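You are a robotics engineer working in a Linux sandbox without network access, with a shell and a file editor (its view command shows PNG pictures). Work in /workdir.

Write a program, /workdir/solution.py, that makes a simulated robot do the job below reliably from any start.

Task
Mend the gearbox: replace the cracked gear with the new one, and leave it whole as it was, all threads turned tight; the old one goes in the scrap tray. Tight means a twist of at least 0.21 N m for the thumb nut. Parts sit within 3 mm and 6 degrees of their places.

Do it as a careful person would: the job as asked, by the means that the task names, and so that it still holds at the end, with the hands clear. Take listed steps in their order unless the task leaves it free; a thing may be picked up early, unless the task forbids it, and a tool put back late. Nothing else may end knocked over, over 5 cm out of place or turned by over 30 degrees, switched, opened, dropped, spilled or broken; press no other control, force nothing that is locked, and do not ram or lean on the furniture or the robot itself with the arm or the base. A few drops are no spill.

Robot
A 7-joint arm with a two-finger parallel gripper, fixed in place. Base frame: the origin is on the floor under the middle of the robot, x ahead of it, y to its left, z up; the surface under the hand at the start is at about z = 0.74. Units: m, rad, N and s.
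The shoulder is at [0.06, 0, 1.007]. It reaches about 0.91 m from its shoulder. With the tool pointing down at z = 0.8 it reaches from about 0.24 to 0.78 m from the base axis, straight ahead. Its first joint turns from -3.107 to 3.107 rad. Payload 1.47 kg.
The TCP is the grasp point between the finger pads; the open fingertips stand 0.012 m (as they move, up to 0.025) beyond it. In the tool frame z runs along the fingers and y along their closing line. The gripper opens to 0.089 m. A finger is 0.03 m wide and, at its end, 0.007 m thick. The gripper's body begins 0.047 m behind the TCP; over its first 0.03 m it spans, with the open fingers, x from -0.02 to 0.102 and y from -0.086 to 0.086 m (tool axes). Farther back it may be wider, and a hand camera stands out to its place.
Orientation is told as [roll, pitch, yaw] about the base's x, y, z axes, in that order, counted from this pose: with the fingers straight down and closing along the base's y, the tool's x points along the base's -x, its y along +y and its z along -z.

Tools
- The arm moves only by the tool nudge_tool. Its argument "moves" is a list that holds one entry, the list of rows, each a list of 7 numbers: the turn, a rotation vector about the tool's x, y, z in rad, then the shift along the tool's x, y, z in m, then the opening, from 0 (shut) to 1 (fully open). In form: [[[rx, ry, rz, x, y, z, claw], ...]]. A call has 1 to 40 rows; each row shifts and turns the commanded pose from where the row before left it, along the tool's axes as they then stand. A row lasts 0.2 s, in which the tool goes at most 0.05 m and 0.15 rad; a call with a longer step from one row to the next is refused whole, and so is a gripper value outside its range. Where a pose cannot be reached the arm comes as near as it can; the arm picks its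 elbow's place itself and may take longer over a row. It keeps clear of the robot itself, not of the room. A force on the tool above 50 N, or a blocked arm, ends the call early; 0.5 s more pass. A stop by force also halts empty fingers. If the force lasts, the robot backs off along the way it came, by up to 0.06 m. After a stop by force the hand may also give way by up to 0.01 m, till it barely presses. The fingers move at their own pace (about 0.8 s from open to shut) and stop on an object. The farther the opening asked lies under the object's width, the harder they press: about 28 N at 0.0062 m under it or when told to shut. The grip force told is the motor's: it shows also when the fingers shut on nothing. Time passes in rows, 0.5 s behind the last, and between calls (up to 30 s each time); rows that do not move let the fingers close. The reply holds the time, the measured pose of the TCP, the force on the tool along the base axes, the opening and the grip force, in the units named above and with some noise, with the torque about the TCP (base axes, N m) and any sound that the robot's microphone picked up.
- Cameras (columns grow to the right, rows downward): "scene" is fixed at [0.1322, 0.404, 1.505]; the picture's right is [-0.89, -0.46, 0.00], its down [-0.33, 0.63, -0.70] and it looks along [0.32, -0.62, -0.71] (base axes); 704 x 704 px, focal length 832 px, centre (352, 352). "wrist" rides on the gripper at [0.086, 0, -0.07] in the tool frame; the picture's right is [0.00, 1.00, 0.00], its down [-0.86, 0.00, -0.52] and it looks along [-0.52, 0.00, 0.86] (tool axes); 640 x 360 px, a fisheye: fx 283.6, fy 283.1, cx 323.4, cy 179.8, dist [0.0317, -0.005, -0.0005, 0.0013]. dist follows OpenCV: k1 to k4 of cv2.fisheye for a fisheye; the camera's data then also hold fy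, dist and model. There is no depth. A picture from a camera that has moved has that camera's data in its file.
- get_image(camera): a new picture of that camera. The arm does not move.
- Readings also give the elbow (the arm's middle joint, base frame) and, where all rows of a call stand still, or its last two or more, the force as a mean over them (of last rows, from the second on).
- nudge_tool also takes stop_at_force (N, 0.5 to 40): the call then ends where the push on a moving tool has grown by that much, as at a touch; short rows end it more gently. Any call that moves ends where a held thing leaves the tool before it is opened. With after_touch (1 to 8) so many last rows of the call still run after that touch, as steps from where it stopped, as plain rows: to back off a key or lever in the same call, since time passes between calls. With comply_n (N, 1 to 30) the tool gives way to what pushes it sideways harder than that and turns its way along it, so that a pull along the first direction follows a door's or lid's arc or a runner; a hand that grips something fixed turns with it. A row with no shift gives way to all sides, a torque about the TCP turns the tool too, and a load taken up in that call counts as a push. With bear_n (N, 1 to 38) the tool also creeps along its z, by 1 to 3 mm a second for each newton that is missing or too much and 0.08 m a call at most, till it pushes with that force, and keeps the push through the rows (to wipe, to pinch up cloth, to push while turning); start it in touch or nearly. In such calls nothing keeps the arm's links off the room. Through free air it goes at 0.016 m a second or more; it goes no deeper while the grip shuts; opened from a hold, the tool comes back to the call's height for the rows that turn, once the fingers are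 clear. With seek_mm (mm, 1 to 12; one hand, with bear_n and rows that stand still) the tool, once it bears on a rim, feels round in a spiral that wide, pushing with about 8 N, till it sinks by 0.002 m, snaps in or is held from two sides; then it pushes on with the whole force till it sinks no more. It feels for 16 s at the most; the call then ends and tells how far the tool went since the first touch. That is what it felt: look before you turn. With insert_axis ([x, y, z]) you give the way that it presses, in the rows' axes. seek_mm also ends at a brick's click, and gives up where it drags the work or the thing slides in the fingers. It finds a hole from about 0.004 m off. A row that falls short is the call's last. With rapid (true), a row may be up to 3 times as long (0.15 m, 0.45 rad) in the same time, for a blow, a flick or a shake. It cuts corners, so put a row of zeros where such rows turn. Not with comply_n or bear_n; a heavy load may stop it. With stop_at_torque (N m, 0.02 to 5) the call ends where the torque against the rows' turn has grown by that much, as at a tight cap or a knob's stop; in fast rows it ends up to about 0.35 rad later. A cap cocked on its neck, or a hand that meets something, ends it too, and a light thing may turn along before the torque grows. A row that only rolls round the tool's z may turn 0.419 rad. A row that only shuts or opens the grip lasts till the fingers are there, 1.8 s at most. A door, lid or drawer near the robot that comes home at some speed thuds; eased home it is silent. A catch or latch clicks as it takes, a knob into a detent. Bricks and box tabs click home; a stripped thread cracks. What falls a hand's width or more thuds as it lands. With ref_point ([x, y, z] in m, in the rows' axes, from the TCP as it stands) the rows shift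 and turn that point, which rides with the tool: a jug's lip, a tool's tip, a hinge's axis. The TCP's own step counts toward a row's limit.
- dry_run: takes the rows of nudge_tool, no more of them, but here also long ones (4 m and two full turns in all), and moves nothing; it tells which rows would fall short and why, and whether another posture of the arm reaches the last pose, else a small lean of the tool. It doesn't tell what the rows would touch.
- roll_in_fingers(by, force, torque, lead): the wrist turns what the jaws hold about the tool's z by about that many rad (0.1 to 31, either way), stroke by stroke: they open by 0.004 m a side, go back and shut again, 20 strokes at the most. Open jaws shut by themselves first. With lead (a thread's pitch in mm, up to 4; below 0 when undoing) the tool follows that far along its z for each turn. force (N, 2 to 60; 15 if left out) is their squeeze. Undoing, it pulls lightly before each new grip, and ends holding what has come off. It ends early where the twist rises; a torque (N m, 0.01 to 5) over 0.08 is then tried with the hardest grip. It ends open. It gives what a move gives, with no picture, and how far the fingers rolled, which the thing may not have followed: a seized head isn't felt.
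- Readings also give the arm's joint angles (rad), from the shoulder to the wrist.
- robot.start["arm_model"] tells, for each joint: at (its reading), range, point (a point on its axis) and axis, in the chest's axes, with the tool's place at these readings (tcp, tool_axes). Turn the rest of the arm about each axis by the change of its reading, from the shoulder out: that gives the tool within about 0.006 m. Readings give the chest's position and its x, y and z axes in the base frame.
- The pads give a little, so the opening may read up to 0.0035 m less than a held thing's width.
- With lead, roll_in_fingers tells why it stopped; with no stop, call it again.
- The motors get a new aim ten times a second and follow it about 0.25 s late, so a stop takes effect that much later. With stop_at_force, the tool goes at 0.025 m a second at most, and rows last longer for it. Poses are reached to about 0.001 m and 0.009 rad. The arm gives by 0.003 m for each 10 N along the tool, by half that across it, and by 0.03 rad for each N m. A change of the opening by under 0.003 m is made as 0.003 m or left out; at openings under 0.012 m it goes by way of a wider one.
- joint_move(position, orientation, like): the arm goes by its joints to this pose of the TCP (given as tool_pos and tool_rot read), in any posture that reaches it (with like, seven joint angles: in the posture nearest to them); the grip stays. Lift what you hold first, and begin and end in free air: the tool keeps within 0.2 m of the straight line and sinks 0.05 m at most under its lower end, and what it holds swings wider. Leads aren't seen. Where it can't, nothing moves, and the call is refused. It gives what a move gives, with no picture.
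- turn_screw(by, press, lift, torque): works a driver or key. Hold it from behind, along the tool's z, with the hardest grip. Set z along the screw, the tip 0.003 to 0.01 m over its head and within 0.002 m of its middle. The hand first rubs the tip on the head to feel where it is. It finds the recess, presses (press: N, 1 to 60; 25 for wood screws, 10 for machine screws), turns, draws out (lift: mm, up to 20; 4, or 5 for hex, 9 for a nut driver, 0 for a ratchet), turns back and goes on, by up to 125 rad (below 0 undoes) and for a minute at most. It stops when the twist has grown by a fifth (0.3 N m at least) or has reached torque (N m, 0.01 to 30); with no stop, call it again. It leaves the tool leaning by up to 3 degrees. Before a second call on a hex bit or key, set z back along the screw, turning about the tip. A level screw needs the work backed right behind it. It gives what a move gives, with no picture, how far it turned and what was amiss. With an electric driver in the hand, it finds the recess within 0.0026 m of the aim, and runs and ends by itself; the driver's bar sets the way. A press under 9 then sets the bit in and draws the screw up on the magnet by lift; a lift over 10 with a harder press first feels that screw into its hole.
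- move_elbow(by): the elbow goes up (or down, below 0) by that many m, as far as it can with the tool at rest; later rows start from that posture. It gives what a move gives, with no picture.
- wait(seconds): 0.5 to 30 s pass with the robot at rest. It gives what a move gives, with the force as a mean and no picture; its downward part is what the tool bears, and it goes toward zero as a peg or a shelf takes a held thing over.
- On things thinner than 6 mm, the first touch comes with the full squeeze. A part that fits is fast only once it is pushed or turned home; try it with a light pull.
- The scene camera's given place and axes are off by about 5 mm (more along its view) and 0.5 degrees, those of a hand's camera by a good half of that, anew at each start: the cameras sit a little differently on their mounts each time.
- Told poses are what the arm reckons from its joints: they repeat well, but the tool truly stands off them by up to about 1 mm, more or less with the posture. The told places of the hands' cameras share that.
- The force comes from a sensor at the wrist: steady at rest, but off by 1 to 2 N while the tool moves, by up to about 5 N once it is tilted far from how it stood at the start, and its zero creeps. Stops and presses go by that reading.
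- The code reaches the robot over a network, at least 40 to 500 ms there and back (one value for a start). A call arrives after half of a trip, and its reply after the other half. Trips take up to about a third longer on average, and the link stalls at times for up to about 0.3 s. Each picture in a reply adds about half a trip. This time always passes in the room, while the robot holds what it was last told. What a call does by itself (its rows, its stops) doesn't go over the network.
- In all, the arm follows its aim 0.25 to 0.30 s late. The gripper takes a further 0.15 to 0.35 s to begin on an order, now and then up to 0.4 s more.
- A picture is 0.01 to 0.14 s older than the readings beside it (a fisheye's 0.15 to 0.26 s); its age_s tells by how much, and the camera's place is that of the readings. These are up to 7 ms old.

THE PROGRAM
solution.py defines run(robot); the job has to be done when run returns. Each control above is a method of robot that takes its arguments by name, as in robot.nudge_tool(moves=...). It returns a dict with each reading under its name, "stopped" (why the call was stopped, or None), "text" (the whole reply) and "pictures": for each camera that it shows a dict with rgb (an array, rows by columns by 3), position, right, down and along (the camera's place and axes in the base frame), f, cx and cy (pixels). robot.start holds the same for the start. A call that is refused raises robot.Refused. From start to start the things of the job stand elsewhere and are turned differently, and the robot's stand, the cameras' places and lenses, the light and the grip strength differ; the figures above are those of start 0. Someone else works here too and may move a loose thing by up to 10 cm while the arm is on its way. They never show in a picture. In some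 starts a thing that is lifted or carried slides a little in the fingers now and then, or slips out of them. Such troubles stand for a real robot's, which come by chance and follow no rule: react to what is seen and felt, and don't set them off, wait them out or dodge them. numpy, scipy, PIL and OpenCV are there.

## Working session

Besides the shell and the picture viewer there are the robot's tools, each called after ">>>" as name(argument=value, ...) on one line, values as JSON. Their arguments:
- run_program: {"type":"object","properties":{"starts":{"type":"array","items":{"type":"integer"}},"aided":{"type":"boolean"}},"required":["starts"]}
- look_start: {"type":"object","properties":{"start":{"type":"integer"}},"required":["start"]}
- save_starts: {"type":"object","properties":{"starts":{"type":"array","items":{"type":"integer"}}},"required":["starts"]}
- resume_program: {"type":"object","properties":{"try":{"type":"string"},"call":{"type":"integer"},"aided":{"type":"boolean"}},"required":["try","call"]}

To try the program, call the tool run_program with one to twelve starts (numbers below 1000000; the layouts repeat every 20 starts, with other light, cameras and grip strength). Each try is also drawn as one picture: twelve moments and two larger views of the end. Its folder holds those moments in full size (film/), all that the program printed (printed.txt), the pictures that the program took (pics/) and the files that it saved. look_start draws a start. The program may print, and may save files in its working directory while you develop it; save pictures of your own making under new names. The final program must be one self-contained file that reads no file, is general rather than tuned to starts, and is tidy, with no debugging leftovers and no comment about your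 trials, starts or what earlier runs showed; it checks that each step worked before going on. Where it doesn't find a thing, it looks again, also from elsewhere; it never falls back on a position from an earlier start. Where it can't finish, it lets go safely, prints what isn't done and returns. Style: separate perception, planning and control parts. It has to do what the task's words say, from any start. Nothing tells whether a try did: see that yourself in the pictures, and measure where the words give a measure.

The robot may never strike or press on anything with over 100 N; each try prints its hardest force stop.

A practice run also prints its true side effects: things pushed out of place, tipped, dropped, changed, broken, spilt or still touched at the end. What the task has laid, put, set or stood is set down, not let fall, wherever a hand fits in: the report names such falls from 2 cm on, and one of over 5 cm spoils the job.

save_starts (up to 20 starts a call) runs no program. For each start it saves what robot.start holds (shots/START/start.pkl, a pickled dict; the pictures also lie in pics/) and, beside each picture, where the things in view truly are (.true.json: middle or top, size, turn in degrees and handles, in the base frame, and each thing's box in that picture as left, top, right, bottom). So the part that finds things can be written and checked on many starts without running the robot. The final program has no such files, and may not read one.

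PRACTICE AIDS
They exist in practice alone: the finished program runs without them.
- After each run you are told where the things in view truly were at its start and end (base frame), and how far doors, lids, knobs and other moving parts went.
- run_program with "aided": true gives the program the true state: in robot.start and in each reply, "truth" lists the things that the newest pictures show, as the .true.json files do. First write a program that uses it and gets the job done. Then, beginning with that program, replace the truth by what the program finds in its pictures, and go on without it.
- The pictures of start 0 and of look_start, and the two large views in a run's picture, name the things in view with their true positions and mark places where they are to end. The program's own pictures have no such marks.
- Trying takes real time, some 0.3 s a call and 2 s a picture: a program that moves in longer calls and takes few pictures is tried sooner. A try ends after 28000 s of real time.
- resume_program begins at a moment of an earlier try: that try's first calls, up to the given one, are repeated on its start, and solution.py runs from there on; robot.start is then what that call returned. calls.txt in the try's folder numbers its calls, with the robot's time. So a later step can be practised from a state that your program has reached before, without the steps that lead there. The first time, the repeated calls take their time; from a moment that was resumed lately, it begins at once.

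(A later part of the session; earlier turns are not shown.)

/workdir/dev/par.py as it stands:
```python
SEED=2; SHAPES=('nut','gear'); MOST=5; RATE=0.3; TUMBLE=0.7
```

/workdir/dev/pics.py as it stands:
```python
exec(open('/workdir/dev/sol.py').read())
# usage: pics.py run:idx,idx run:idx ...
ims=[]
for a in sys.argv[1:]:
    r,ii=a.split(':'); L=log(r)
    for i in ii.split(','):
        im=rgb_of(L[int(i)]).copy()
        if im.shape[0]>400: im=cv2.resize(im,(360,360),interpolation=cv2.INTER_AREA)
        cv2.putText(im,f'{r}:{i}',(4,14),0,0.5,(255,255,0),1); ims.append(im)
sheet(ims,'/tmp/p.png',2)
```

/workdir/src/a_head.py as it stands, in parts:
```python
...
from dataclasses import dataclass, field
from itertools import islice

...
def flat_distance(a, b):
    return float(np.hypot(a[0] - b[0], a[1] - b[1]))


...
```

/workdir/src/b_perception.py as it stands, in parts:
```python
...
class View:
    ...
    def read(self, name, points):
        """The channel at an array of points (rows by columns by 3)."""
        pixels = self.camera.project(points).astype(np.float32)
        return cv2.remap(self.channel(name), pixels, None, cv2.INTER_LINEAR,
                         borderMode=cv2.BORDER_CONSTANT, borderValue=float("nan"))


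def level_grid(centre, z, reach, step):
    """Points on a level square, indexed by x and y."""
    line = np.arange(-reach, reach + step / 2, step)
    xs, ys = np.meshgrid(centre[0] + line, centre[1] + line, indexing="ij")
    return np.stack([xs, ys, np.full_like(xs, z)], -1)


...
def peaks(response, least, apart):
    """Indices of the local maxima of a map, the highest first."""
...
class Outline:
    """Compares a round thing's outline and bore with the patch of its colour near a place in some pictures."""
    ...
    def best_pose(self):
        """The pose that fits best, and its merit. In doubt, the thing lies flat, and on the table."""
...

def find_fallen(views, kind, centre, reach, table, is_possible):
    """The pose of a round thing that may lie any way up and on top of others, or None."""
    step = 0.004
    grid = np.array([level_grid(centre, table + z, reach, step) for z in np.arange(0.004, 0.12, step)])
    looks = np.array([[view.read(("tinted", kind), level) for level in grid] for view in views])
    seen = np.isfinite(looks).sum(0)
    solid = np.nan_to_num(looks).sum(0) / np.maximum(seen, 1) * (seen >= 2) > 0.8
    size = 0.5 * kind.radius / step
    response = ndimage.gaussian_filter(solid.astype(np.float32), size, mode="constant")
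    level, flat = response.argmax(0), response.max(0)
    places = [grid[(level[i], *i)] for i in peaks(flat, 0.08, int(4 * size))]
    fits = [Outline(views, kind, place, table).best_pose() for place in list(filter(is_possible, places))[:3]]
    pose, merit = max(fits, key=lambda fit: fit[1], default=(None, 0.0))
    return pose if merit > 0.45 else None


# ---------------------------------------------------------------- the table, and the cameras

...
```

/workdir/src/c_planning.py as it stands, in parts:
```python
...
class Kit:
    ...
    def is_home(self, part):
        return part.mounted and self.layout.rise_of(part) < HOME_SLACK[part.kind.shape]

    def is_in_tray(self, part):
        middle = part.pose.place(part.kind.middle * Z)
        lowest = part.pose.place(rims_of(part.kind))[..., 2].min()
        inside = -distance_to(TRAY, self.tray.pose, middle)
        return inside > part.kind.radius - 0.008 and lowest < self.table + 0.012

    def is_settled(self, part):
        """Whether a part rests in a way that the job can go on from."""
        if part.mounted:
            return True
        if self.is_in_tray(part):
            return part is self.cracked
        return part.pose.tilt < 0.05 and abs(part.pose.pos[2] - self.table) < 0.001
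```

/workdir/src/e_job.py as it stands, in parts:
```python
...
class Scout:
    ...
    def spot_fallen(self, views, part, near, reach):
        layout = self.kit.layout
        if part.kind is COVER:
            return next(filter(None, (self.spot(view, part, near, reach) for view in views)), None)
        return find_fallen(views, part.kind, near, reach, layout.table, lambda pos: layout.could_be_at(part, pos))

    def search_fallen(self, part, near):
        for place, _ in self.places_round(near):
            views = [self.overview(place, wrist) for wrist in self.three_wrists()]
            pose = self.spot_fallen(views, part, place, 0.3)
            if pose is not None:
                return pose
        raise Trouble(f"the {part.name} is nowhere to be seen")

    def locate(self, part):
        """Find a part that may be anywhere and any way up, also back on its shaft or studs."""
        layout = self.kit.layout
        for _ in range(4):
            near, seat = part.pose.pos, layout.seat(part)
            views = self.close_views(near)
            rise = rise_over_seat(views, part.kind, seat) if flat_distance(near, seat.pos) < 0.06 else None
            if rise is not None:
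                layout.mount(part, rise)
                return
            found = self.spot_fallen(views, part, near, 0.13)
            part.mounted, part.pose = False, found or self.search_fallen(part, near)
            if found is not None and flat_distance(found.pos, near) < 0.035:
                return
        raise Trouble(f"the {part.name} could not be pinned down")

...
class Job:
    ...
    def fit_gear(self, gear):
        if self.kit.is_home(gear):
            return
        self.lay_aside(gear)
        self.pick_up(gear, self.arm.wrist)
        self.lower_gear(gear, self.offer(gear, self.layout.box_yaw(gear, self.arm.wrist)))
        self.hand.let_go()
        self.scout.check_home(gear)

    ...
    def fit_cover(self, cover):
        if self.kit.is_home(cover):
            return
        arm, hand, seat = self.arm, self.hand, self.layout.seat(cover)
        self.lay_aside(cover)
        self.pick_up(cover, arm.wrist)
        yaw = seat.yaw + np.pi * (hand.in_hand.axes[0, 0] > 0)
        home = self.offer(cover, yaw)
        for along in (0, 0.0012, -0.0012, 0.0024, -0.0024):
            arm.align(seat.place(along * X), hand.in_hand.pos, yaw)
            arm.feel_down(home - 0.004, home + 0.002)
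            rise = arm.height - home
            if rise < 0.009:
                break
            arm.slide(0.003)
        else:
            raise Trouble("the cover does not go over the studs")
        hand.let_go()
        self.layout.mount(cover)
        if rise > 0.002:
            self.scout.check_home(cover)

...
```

```bash
cd /workdir; grep -E "find_fallen|best_pose|PIC|> close_views|> search_f|rise_over" runs/018_start8/trace.txt | sed -n '12,45p' | sed 's/^ *//' | cut -c1-170; python dev/pics.py 018_start8:14,15,16,11
```

```text
> close_views([0.2256, 0.3921, 0.838])
#138 PIC 11 wrist
#141 PIC 12 wrist
#145 PIC 13 wrist
. best_pose() -> [P([334.2, 419.5, 754.6] 2.640 t90.0), 0.9836]
. find_fallen(nut, [0.2256, 0.3921, 0.838], 0.1300, 0.7400, function) -> P([334.2, 419.5, 754.6] 2.640 t90.0)
> close_views([0.3342, 0.4195, 0.7546])
#148 PIC 14 wrist
#151 PIC 15 wrist
#154 PIC 16 wrist
. rise_over_seat(nut, P([350.0, 396.2, 810.0] 2.358 t0.0)) -> None
. find_fallen(nut, [0.3342, 0.4195, 0.7546], 0.1300, 0.7400, function) -> None
> search_fallen(nut at the new gear, [0.3342, 0.4195, 0.7546])
#157 PIC 17 wrist
#159 PIC 18 wrist
#161 PIC 19 wrist
. best_pose() -> [P([333.0, 418.1, 754.6] 2.520 t90.0), 0.7516]
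. find_fallen(nut, [0.3342, 0.4195], 0.3000, 0.7400, function) -> P([333.0, 418.1, 754.6] 2.520 t90.0)
> close_views([0.333, 0.4181, 0.7546])
#164 PIC 20 wrist
#167 PIC 21 wrist
#170 PIC 22 wrist
. rise_over_seat(nut, P([350.0, 396.2, 810.0] 2.358 t0.0)) -> None
. find_fallen(nut, [0.333, 0.4181, 0.7546], 0.1300, 0.7400, function) -> None
> search_fallen(nut at the new gear, [0.333, 0.4181, 0.7546])
#173 PIC 23 wrist
#175 PIC 24 wrist
#177 PIC 25 wrist
. best_pose() -> [P([333.3, 418.8, 754.6] 2.557 t90.0), 0.7852]
. find_fallen(nut, [0.333, 0.4181], 0.3000, 0.7400, function) -> P([333.3, 418.8, 754.6] 2.557 t90.0)
> close_views([0.3333, 0.4188, 0.7546])
#180 PIC 26 wrist
#183 PIC 27 wrist
#186 PIC 28 wrist
```

View /tmp/p.png

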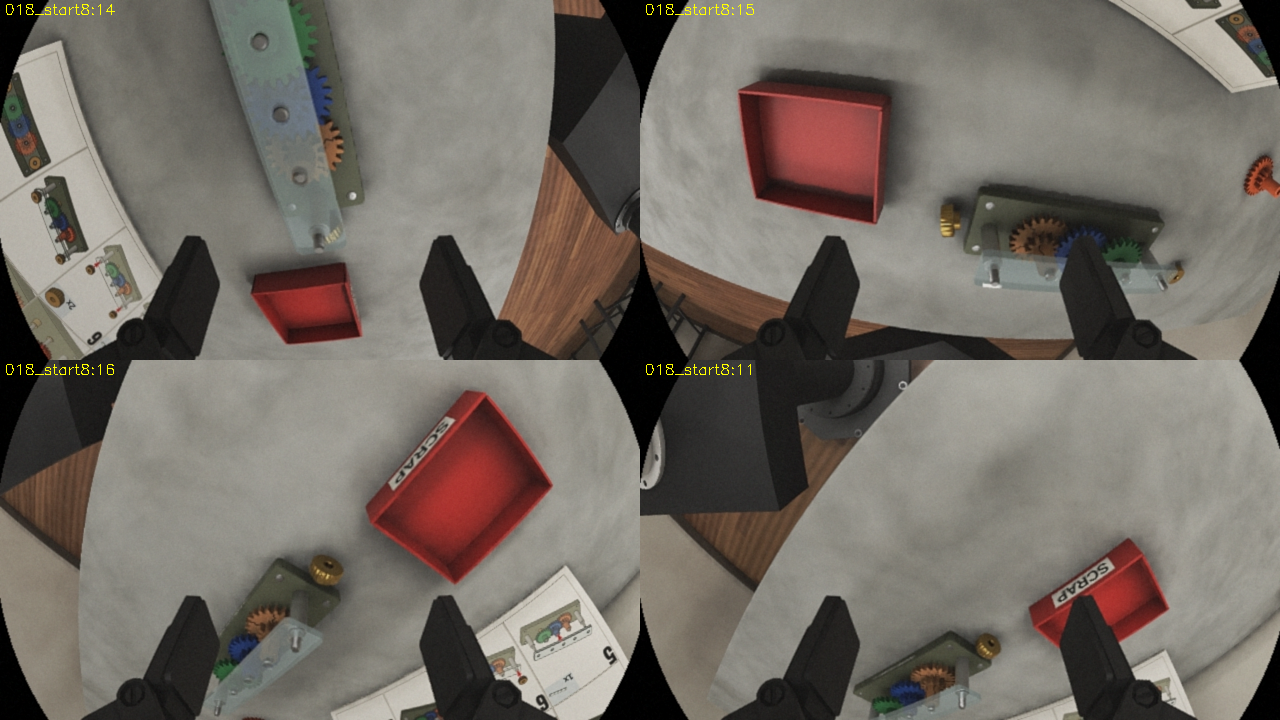

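```bash
cd /workdir; python - <<'EOF'
p='src/b_perception.py'; s=open(p).read()
a=s.index("def find_fallen"); b=s.index("# ---------------------------------------------------------------- the table, and")
s=s[:a]+'''def lumps(views, kind, centre, reach, table):
    """Places in space where the pictures agree on a lump of a thing's colour, the plainest first."""
    step = 0.004
    grid = np.array([level_grid(centre, table + z, reach, step) for z in np.arange(0.004, 0.12, step)])
    looks = np.array([[view.read(("tinted", kind), level) for level in grid] for view in views])
    seen = np.isfinite(looks).sum(0)
    solid = np.nan_to_num(looks).sum(0) / np.maximum(seen, 1) * (seen >= 2) > 0.8
    size = 0.5 * kind.radius / step
    response = ndimage.gaussian_filter(solid.astype(np.float32), size, mode="constant")
    level, flat = response.argmax(0), response.max(0)
    return [grid[(level[i], *i)] for i in peaks(flat, 0.08, int(4 * size))]


def find_fallen(views, kind, centre, reach, table, is_possible):
    """The pose of a round thing that may lie any way up and on top of others, or None.

    Something may hide it from one side, so each picture is also left out in turn.
    """
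    best, best_merit = None, 0.6
    for chosen in (views, *combinations(views, len(views) - 1)):
        for place in islice(filter(is_possible, lumps(chosen, kind, centre, reach, table)), 3):
            pose, merit = Outline(chosen, kind, place, table).best_pose()
            if chosen is views and merit > 0.88:
                return pose
            if merit > best_merit:
                best, best_merit = pose, merit
    return best


'''+s[b:]
open(p,'w').write(s)
p='src/a_head.py'; s=open(p).read()
s=s.replace("import islice","import combinations, islice"); open(p,'w').write(s)
p='src/e_job.py'; s=open(p).read()
s=s.replace('''            found = self.spot_fallen(views, part, near, 0.13)
            part.mounted, part.pose = False, found or self.search_fallen(part, near)
            if found is not None and flat_distance(found.pos, near) < 0.035:
                return
''','''            part.pose = self.spot_fallen(views, part, near, 0.13) or self.search_fallen(part, near)
            part.mounted = False
            if flat_distance(part.pose.pos, near) < 0.035:
                return
''')
s=s.replace('''        if self.kit.is_home(gear):
            return
''','').replace('''        if self.kit.is_home(cover):
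            return
''','')
open(p,'w').write(s)
p='src/c_planning.py'; s=open(p).read()
s=s.replace('''        if part.mounted:
            return True
        if self.is_in_tray(part):
            return part is self.cracked
        return part.pose.tilt < 0.05 and abs(part.pose.pos[2] - self.table) < 0.001
''','''        stands = part.pose.tilt < 0.05 and abs(part.pose.pos[2] - self.table) < 0.001
        return part.mounted or stands and not self.is_in_tray(part)
''')
open(p,'w').write(s)
EOF
echo "SEED=3; SHAPES=('cover',); MOST=3; RATE=0.7; TUMBLE=0.0" > dev/par.py; dev/build.sh dev/par.py dev/inject.py
```

```text
1953 solution.py
```

>>> run_program(starts=[0,3,4,7,8,9,11,12], aided=true)

```text
start 0: the program ran to its end; ended at 970 s after 498 calls; force stops 0; side effects: none; picture: runs/019_start0/film.png
truly, at the start (base frame, m): new gear middle [0.445, -0.3, 0.762], turned -83.0 degrees; blue gear middle [0.478, -0.16, 0.784], turned -90.0 degrees; green gear middle [0.478, -0.202, 0.789], turned -90.0 degrees; acrylic cover middle [0.478, -0.16, 0.806], turned -90.0 degrees; thumb nut middle [0.478, -0.068, 0.818], turned -90.0 degrees; thumb nut middle [0.478, -0.252, 0.818], turned -90.0 degrees; cracked gear middle [0.478, -0.118, 0.779], turned -90.0 degrees; scrap tray top [0.528, 0.1, 0.744], turned -90.0 degrees; gearbox leaflet middle [0.726, -0.135, 0.873], turned -88.0 degrees; scrap tray middle [0.528, 0.1, 0.755], turned -90.0 degrees
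truly, at the end (base frame, m): new gear middle [0.478, -0.118, 0.779], turned -72.0 degrees; blue gear middle [0.478, -0.16, 0.784], turned -83.0 degrees; green gear middle [0.478, -0.202, 0.789], turned -94.0 degrees; acrylic cover middle [0.478, -0.16, 0.806], turned -90.0 degrees; thumb nut middle [0.478, -0.068, 0.818], turned -61.0 degrees; thumb nut middle [0.478, -0.252, 0.818], turned -59.0 degrees; cracked gear middle [0.531, 0.097, 0.766], turned -60.0 degrees; scrap tray top [0.528, 0.1, 0.744], turned -90.0 degrees; scrap tray middle [0.528, 0.1, 0.755], turned -90.0 degrees; gearbox leaflet middle [0.726, -0.135, 0.873], turned -88.0 degrees
inject cover 
Trouble at 'fit the cover': it slipped out of the fingers
inject cover 
Trouble at 'fit the cover': it slipped out of the fingers
inject cover 
Trouble at 'fit the cover': it slipped out of the fingers
The gearbox is mended.
clock 968.8 calls 495 pics 66

start 3: the program ran to its end; ended at 908 s after 512 calls; force stops 0; side effects: none; picture: runs/019_start3/film.png
truly, at the start (base frame, m): new gear middle [0.621, 0.149, 0.762], turned -47.0 degrees; blue gear middle [0.451, 0.296, 0.784], turned -45.0 degrees; green gear middle [0.481, 0.266, 0.789], turned -45.0 degrees; acrylic cover middle [0.451, 0.296, 0.806], turned -45.0 degrees; thumb nut middle [0.386, 0.361, 0.818], turned -45.0 degrees; thumb nut middle [0.516, 0.231, 0.818], turned -45.0 degrees; cracked gear middle [0.422, 0.325, 0.779], turned -45.0 degrees; scrap tray top [0.303, 0.515, 0.744], turned -45.0 degrees
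truly, at the end (base frame, m): new gear middle [0.422, 0.325, 0.779], turned -33.0 degrees; blue gear middle [0.451, 0.296, 0.784], turned -50.0 degrees; green gear middle [0.481, 0.266, 0.789], turned -45.0 degrees; acrylic cover middle [0.451, 0.295, 0.806], turned -45.0 degrees; thumb nut middle [0.386, 0.361, 0.818], turned -15.0 degrees; thumb nut middle [0.516, 0.231, 0.818], turned -24.0 degrees; cracked gear middle [0.303, 0.514, 0.766], turned -15.0 degrees; scrap tray top [0.303, 0.515, 0.744], turned -45.0 degrees; scrap tray middle [0.303, 0.515, 0.755], turned -45.0 degrees; gearbox leaflet middle [0.622, 0.587, 0.873], turned -40.0 degrees
inject cover 
Trouble at 'fit the cover': it slipped out of the fingers
inject cover 
Trouble at 'fit the cover': it slipped out of the fingers
inject cover 
Trouble at 'fit the cover': it slipped out of the fingers
The gearbox is mended.
clock 907.9 calls 509 pics 67

start 4: the program ran to its end; ended at 859 s after 462 calls; force stops 0; side effects: none; picture: runs/019_start4/film.png
truly, at the start (base frame, m): new gear middle [0.314, 0.303, 0.762], turned -79.0 degrees; blue gear middle [0.451, 0.366, 0.784], turned -45.0 degrees; green gear middle [0.481, 0.337, 0.789], turned -45.0 degrees; acrylic cover middle [0.451, 0.366, 0.806], turned -45.0 degrees; thumb nut middle [0.386, 0.431, 0.818], turned -45.0 degrees; thumb nut middle [0.516, 0.301, 0.818], turned -45.0 degrees; cracked gear middle [0.422, 0.396, 0.779], turned -45.0 degrees; scrap tray top [0.303, 0.586, 0.744], turned -45.0 degrees
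truly, at the end (base frame, m): new gear middle [0.421, 0.396, 0.779], turned -94.0 degrees; blue gear middle [0.451, 0.366, 0.784], turned -38.0 degrees; green gear middle [0.481, 0.337, 0.789], turned -30.0 degrees; acrylic cover middle [0.451, 0.366, 0.806], turned -45.0 degrees; thumb nut middle [0.386, 0.431, 0.818], turned -28.0 degrees; thumb nut middle [0.516, 0.301, 0.818], turned 48.0 degrees; cracked gear middle [0.312, 0.58, 0.766], turned -30.0 degrees; scrap tray top [0.303, 0.586, 0.744], turned -45.0 degrees; scrap tray middle [0.303, 0.586, 0.755], turned -45.0 degrees; gearbox leaflet middle [0.719, 0.464, 0.873], turned -52.0 degrees
inject cover 
Trouble at 'take off the cover': it slipped out of the fingers
inject cover 
Trouble at 'fit the cover': it slipped out of the fingers
inject cover 
Trouble at 'fit the cover': it slipped out of the fingers
The gearbox is mended.
clock 858.5 calls 459 pics 59

start 7: the program ran to its end; ended at 878 s after 474 calls; force stops 0; side effects: none; picture: runs/019_start7/film.png
truly, at the start (base frame, m): new gear middle [0.514, -0.431, 0.762], turned -42.0 degrees; blue gear middle [0.478, -0.21, 0.784], turned -90.0 degrees; green gear middle [0.478, -0.252, 0.789], turned -90.0 degrees; acrylic cover middle [0.478, -0.21, 0.806], turned -90.0 degrees; thumb nut middle [0.478, -0.118, 0.818], turned -90.0 degrees; thumb nut middle [0.478, -0.302, 0.818], turned -90.0 degrees; cracked gear middle [0.478, -0.168, 0.779], turned -90.0 degrees; scrap tray top [0.528, 0.05, 0.744], turned -90.0 degrees; scrap tray middle [0.528, 0.05, 0.755], turned -90.0 degrees; gearbox leaflet middle [0.753, -0.142, 0.873], turned -88.0 degrees
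truly, at the end (base frame, m): new gear middle [0.478, -0.168, 0.779], turned -24.0 degrees; blue gear middle [0.478, -0.21, 0.784], turned -77.0 degrees; green gear middle [0.478, -0.252, 0.789], turned -127.0 degrees; acrylic cover middle [0.478, -0.211, 0.806], turned -90.0 degrees; thumb nut middle [0.478, -0.118, 0.818], turned -74.0 degrees; thumb nut middle [0.478, -0.302, 0.818], turned 26.0 degrees; cracked gear middle [0.529, 0.048, 0.766], turned -60.0 degrees; scrap tray top [0.528, 0.05, 0.744], turned -90.0 degrees; scrap tray middle [0.528, 0.05, 0.755], turned -90.0 degrees; gearbox leaflet middle [0.753, -0.142, 0.873], turned -88.0 degrees
inject cover 
Trouble at 'fit the cover': it slipped out of the fingers
inject cover 
Trouble at 'fit the cover': it slipped out of the fingers
inject cover 
Trouble at 'fit the cover': it slipped out of the fingers
The gearbox is mended.
clock 877.7 calls 471 pics 58

start 8: the program ran to its end; ended at 1035 s after 490 calls; force stops 0; side effects: none; picture: runs/019_start8/film.png
truly, at the start (base frame, m): new gear middle [0.69, 0.236, 0.762], turned 59.0 degrees; blue gear middle [0.416, 0.331, 0.784], turned -45.0 degrees; green gear middle [0.445, 0.301, 0.789], turned -45.0 degrees; acrylic cover middle [0.416, 0.331, 0.806], turned -45.0 degrees; thumb nut middle [0.351, 0.396, 0.818], turned -45.0 degrees; thumb nut middle [0.481, 0.266, 0.818], turned -45.0 degrees; cracked gear middle [0.386, 0.361, 0.779], turned -45.0 degrees; scrap tray top [0.267, 0.55, 0.744], turned -45.0 degrees; scrap tray middle [0.267, 0.55, 0.755], turned -45.0 degrees
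truly, at the end (base frame, m): new gear middle [0.386, 0.36, 0.779], turned 89.0 degrees; blue gear middle [0.416, 0.331, 0.784], turned -45.0 degrees; green gear middle [0.445, 0.302, 0.789], turned -45.0 degrees; acrylic cover middle [0.416, 0.331, 0.806], turned -45.0 degrees; thumb nut middle [0.351, 0.396, 0.818], turned -36.0 degrees; thumb nut middle [0.481, 0.266, 0.818], turned -28.0 degrees; cracked gear middle [0.274, 0.54, 0.766], turned -30.0 degrees; scrap tray top [0.267, 0.55, 0.744], turned -45.0 degrees; scrap tray middle [0.267, 0.55, 0.755], turned -45.0 degrees; gearbox leaflet middle [0.586, 0.611, 0.873], turned -52.0 degrees
inject cover 
Trouble at 'take off the cover': it slipped out of the fingers
inject cover 
Trouble at 'fit the cover': it slipped out of the fingers
inject cover 
Trouble at 'fit the cover': it slipped out of the fingers
The gearbox is mended.
clock 1033.9 calls 487 pics 62

start 9: the program ran to its end; ended at 978 s after 474 calls; force stops 0; side effects: none; picture: runs/019_start9/film.png
truly, at the start (base frame, m): new gear middle [0.475, 0.292, 0.762], turned 120.0 degrees; blue gear middle [0.557, 0.331, 0.784], turned -45.0 degrees; green gear middle [0.587, 0.302, 0.789], turned -45.0 degrees; acrylic cover middle [0.557, 0.331, 0.806], turned -45.0 degrees; thumb nut middle [0.492, 0.396, 0.818], turned -45.0 degrees; thumb nut middle [0.622, 0.266, 0.818], turned -45.0 degrees; cracked gear middle [0.528, 0.361, 0.779], turned -45.0 degrees; scrap tray top [0.409, 0.55, 0.744], turned -45.0 degrees
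truly, at the end (base frame, m): new gear middle [0.528, 0.361, 0.779], turned 121.0 degrees; blue gear middle [0.557, 0.331, 0.784], turned -31.0 degrees; green gear middle [0.587, 0.302, 0.789], turned -50.0 degrees; acrylic cover middle [0.557, 0.331, 0.806], turned -45.0 degrees; thumb nut middle [0.492, 0.396, 0.818], turned -32.0 degrees; thumb nut middle [0.622, 0.266, 0.818], turned -10.0 degrees; cracked gear middle [0.41, 0.55, 0.766], turned -30.0 degrees; scrap tray top [0.409, 0.55, 0.744], turned -45.0 degrees; scrap tray middle [0.409, 0.55, 0.755], turned -45.0 degrees; gearbox leaflet middle [0.682, 0.6, 0.873], turned -47.0 degrees
inject cover 
Trouble at 'fit the cover': it slipped out of the fingers
inject cover 
Trouble at 'fit the cover': it slipped out of the fingers
inject cover 
Trouble at 'fit the cover': it slipped out of the fingers
The gearbox is mended.
clock 977.1 calls 471 pics 61

start 11: the program ran to its end; ended at 861 s after 475 calls; force stops 0; side effects: none; picture: runs/019_start11/film.png
truly, at the start (base frame, m): new gear middle [0.632, 0.167, 0.762], turned 59.0 degrees; blue gear middle [0.486, 0.26, 0.784], turned -45.0 degrees; green gear middle [0.516, 0.231, 0.789], turned -45.0 degrees; acrylic cover middle [0.486, 0.26, 0.806], turned -45.0 degrees; thumb nut middle [0.421, 0.325, 0.818], turned -45.0 degrees; thumb nut middle [0.552, 0.195, 0.818], turned -45.0 degrees; cracked gear middle [0.457, 0.29, 0.779], turned -45.0 degrees; scrap tray top [0.338, 0.479, 0.744], turned -45.0 degrees; scrap tray middle [0.338, 0.479, 0.755], turned -45.0 degrees
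truly, at the end (base frame, m): new gear middle [0.457, 0.29, 0.779], turned 74.0 degrees; blue gear middle [0.487, 0.26, 0.784], turned -53.0 degrees; green gear middle [0.516, 0.23, 0.789], turned -44.0 degrees; acrylic cover middle [0.487, 0.26, 0.806], turned -45.0 degrees; thumb nut middle [0.421, 0.325, 0.818], turned -12.0 degrees; thumb nut middle [0.552, 0.195, 0.818], turned -3.0 degrees; cracked gear middle [0.336, 0.478, 0.766], turned -15.0 degrees; scrap tray top [0.338, 0.479, 0.744], turned -45.0 degrees; scrap tray middle [0.338, 0.479, 0.755], turned -45.0 degrees; gearbox leaflet middle [0.661, 0.537, 0.873], turned -40.0 degrees
inject cover 
Trouble at 'take off the cover': it slipped out of the fingers
inject cover 
Trouble at 'fit the cover': it slipped out of the fingers
inject cover 
Trouble at 'fit the cover': it slipped out of the fingers
The gearbox is mended.
clock 860.3 calls 472 pics 59

start 12: the program ran to its end; ended at 1005 s after 448 calls; force stops 0; side effects: none; picture: runs/019_start12/film.png
truly, at the start (base frame, m): new gear middle [0.46, -0.262, 0.762], turned 134.0 degrees; blue gear middle [0.478, -0.11, 0.784], turned -90.0 degrees; green gear middle [0.478, -0.152, 0.789], turned -90.0 degrees; acrylic cover middle [0.478, -0.11, 0.806], turned -90.0 degrees; thumb nut middle [0.478, -0.018, 0.818], turned -90.0 degrees; thumb nut middle [0.478, -0.202, 0.818], turned -90.0 degrees; cracked gear middle [0.478, -0.068, 0.779], turned -90.0 degrees; scrap tray top [0.528, 0.15, 0.744], turned -90.0 degrees; scrap tray middle [0.528, 0.15, 0.755], turned -90.0 degrees
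truly, at the end (base frame, m): new gear middle [0.478, -0.068, 0.779], turned 150.0 degrees; blue gear middle [0.478, -0.11, 0.784], turned -94.0 degrees; green gear middle [0.478, -0.152, 0.789], turned -90.0 degrees; acrylic cover middle [0.478, -0.11, 0.806], turned -90.0 degrees; thumb nut middle [0.478, -0.018, 0.818], turned -56.0 degrees; thumb nut middle [0.478, -0.202, 0.818], turned -55.0 degrees; cracked gear middle [0.531, 0.149, 0.766], turned -60.0 degrees; scrap tray top [0.528, 0.15, 0.744], turned -90.0 degrees; scrap tray middle [0.528, 0.15, 0.755], turned -90.0 degrees; gearbox leaflet middle [0.784, -0.199, 0.873], turned -99.0 degrees
inject cover 
Trouble at 'fit the cover': it slipped out of the fingers
The gearbox is mended.
clock 1003.2 calls 447 pics 52
```

```bash
cd /workdir && ls && cp -r src bak/src_v2 && wc -l src/*.py && cat src/a_head.py && cat dev/build.sh
```

```text
bak
dev
pics
runs
shots
solution.py
src
start0
view
  143 src/a_head.py
  528 src/b_perception.py
  325 src/c_planning.py
  381 src/d_control.py
  484 src/e_job.py
 1861 total
"""Mend the gearbox: swap its cracked gear for the new one and close it up again.

The file has five parts: the things of the job, perception, planning, control and the job itself.
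Lengths are in metres and angles in radians; places are in the base frame unless said otherwise.
"""
from dataclasses import dataclass, field
from itertools import combinations, islice

import cv2
import numpy as np
from scipy import ndimage, optimize
from scipy.spatial import ConvexHull
from scipy.spatial.transform import Rotation

# ======================================================================================
# The things of the job
# ======================================================================================

X, Y, Z = np.eye(3)

NOMINAL_TABLE = 0.74        # the true height is felt before the work begins
STUD_STATION = 0.092        # the studs, along the box from its middle
SHAFT_PITCH = 0.042
STUD_TOP = 0.082            # heights over the table
SHAFT_TOP = 0.068
PLATE_TOP = 0.016
PLATE_HALF = (0.112, 0.036)
THREAD_PITCH = 0.00125
TEETH = 22
WHEEL_TOP = 0.008           # a gear's big wheel, over the gear's foot
BORE = 0.0043               # radius of the holes in gears, nuts and cover
COVER_HALF = (0.106, 0.019)
COVER_HOLES = (-STUD_STATION, -SHAFT_PITCH, 0.0, SHAFT_PITCH, STUD_STATION)
TRAY_HALF = (0.065, 0.055)
TRAY_FLOOR = 0.004

FULL_OPENING = 0.089
FINGERTIP = 0.0245          # beyond the TCP, with the fingers half open or less


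@dataclass(frozen=True)
class Kind:
    """What is known of a sort of thing before it is seen."""
    shape: str
    hue: tuple              # middle and half width, in degrees
    radius: float
    height: float
    width: float = 0.0      # between the fingers
    depth: float = 0.0      # how far the fingertips go below its top
    seat: float = 0.0       # its foot over the table, when it sits in the gearbox
    discs: tuple = ()       # a round thing's body: radius, from and to height; the widest first

    @property
    def middle(self):
        """The height of the middle of its widest part."""
        return sum(self.discs[0][1:]) / 2 if self.discs else self.height / 2

    @property
    def post(self):
        """The top of the shaft or studs that it goes on, over the table."""
        return SHAFT_TOP if self.shape == "gear" else STUD_TOP

    @property
    def grip_height(self):
        """The TCP over the thing's foot while it is held."""
        return self.height - self.depth + FINGERTIP


def gear_kind(hue, height, depth, seat, pinion=True):
    discs = [(0.028, 0.0, WHEEL_TOP), (0.009, WHEEL_TOP, height)] + [(0.015, WHEEL_TOP, 0.02)] * pinion
    return Kind("gear", hue, 0.030, height, 0.0175, depth, seat, tuple(discs))


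GREEN = gear_kind((137, 20), 0.024, 0.012, 0.037, pinion=False)
BLUE = gear_kind((226, 15), 0.034, 0.012, 0.027)
CRACKED = gear_kind((24, 4), 0.044, 0.016, 0.017)
NEW = gear_kind((12, 3), 0.044, 0.016, 0.017)
NUT = Kind("nut", (41, 12), 0.0148, 0.017, 0.029, 0.013, 0.070, ((0.0146, 0.006, 0.017), (0.0085, 0.0, 0.006)))
COVER = Kind("cover", (205, 30), COVER_HALF[1], 0.008, 0.038, 0.007, 0.062)
TRAY = Kind("tray", (-1, 3), TRAY_HALF[1], 0.030)


def turn_about(axis, angle):
    return Rotation.from_rotvec(np.multiply.outer(angle, axis)).as_matrix()


def wrap(angle, period=2 * np.pi):
    return (angle + period / 2) % period - period / 2


def flat_distance(a, b):
    return float(np.hypot(a[0] - b[0], a[1] - b[1]))


@dataclass(frozen=True)
class Pose:
    """A frame. A thing's frame stands in the middle of its foot, with z up through it."""
    pos: np.ndarray
    axes: np.ndarray = field(default_factory=lambda: np.eye(3))

    @classmethod
    def upright(cls, pos, yaw=0.0):
        return cls(np.array(pos, float), turn_about(Z, yaw))

    @property
    def yaw(self):
        return float(np.arctan2(self.axes[1, 0], self.axes[0, 0]))

    @property
    def tilt(self):
        return float(np.arccos(np.clip(self.axes[2, 2], -1, 1)))

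    def place(self, points):
        return self.pos + np.asarray(points, float) @ self.axes.T

    def local(self, points):
        return (np.asarray(points, float) - self.pos) @ self.axes

    def compose(self, inner):
        return Pose(self.place(inner.pos), self.axes @ inner.axes)

    def relative(self, other):
        return Pose(self.local(other.pos), self.axes.T @ other.axes)


@dataclass(eq=False)
class Part:
    """One loose thing, where it was last known to be, and its station along the box."""
    name: str
    kind: Kind
    station: float = 0.0
    pose: Pose = None
    mounted: bool = False
    astray: bool = False    # it may have fallen or been knocked, and has to be found anew


class Trouble(Exception):
    """A step did not work."""


class Slipped(Trouble):
    """The thing in the hand has left it."""

#!/bin/bash
cd /workdir
if [ "$1" = clean ]; then cat src/[a-e]_*.py > solution.py; else cat src/[a-e]_*.py dev/trace.py "$@" > solution.py; fi
python -c "import ast;ast.parse(open('solution.py').read())" && wc -l solution.py
```

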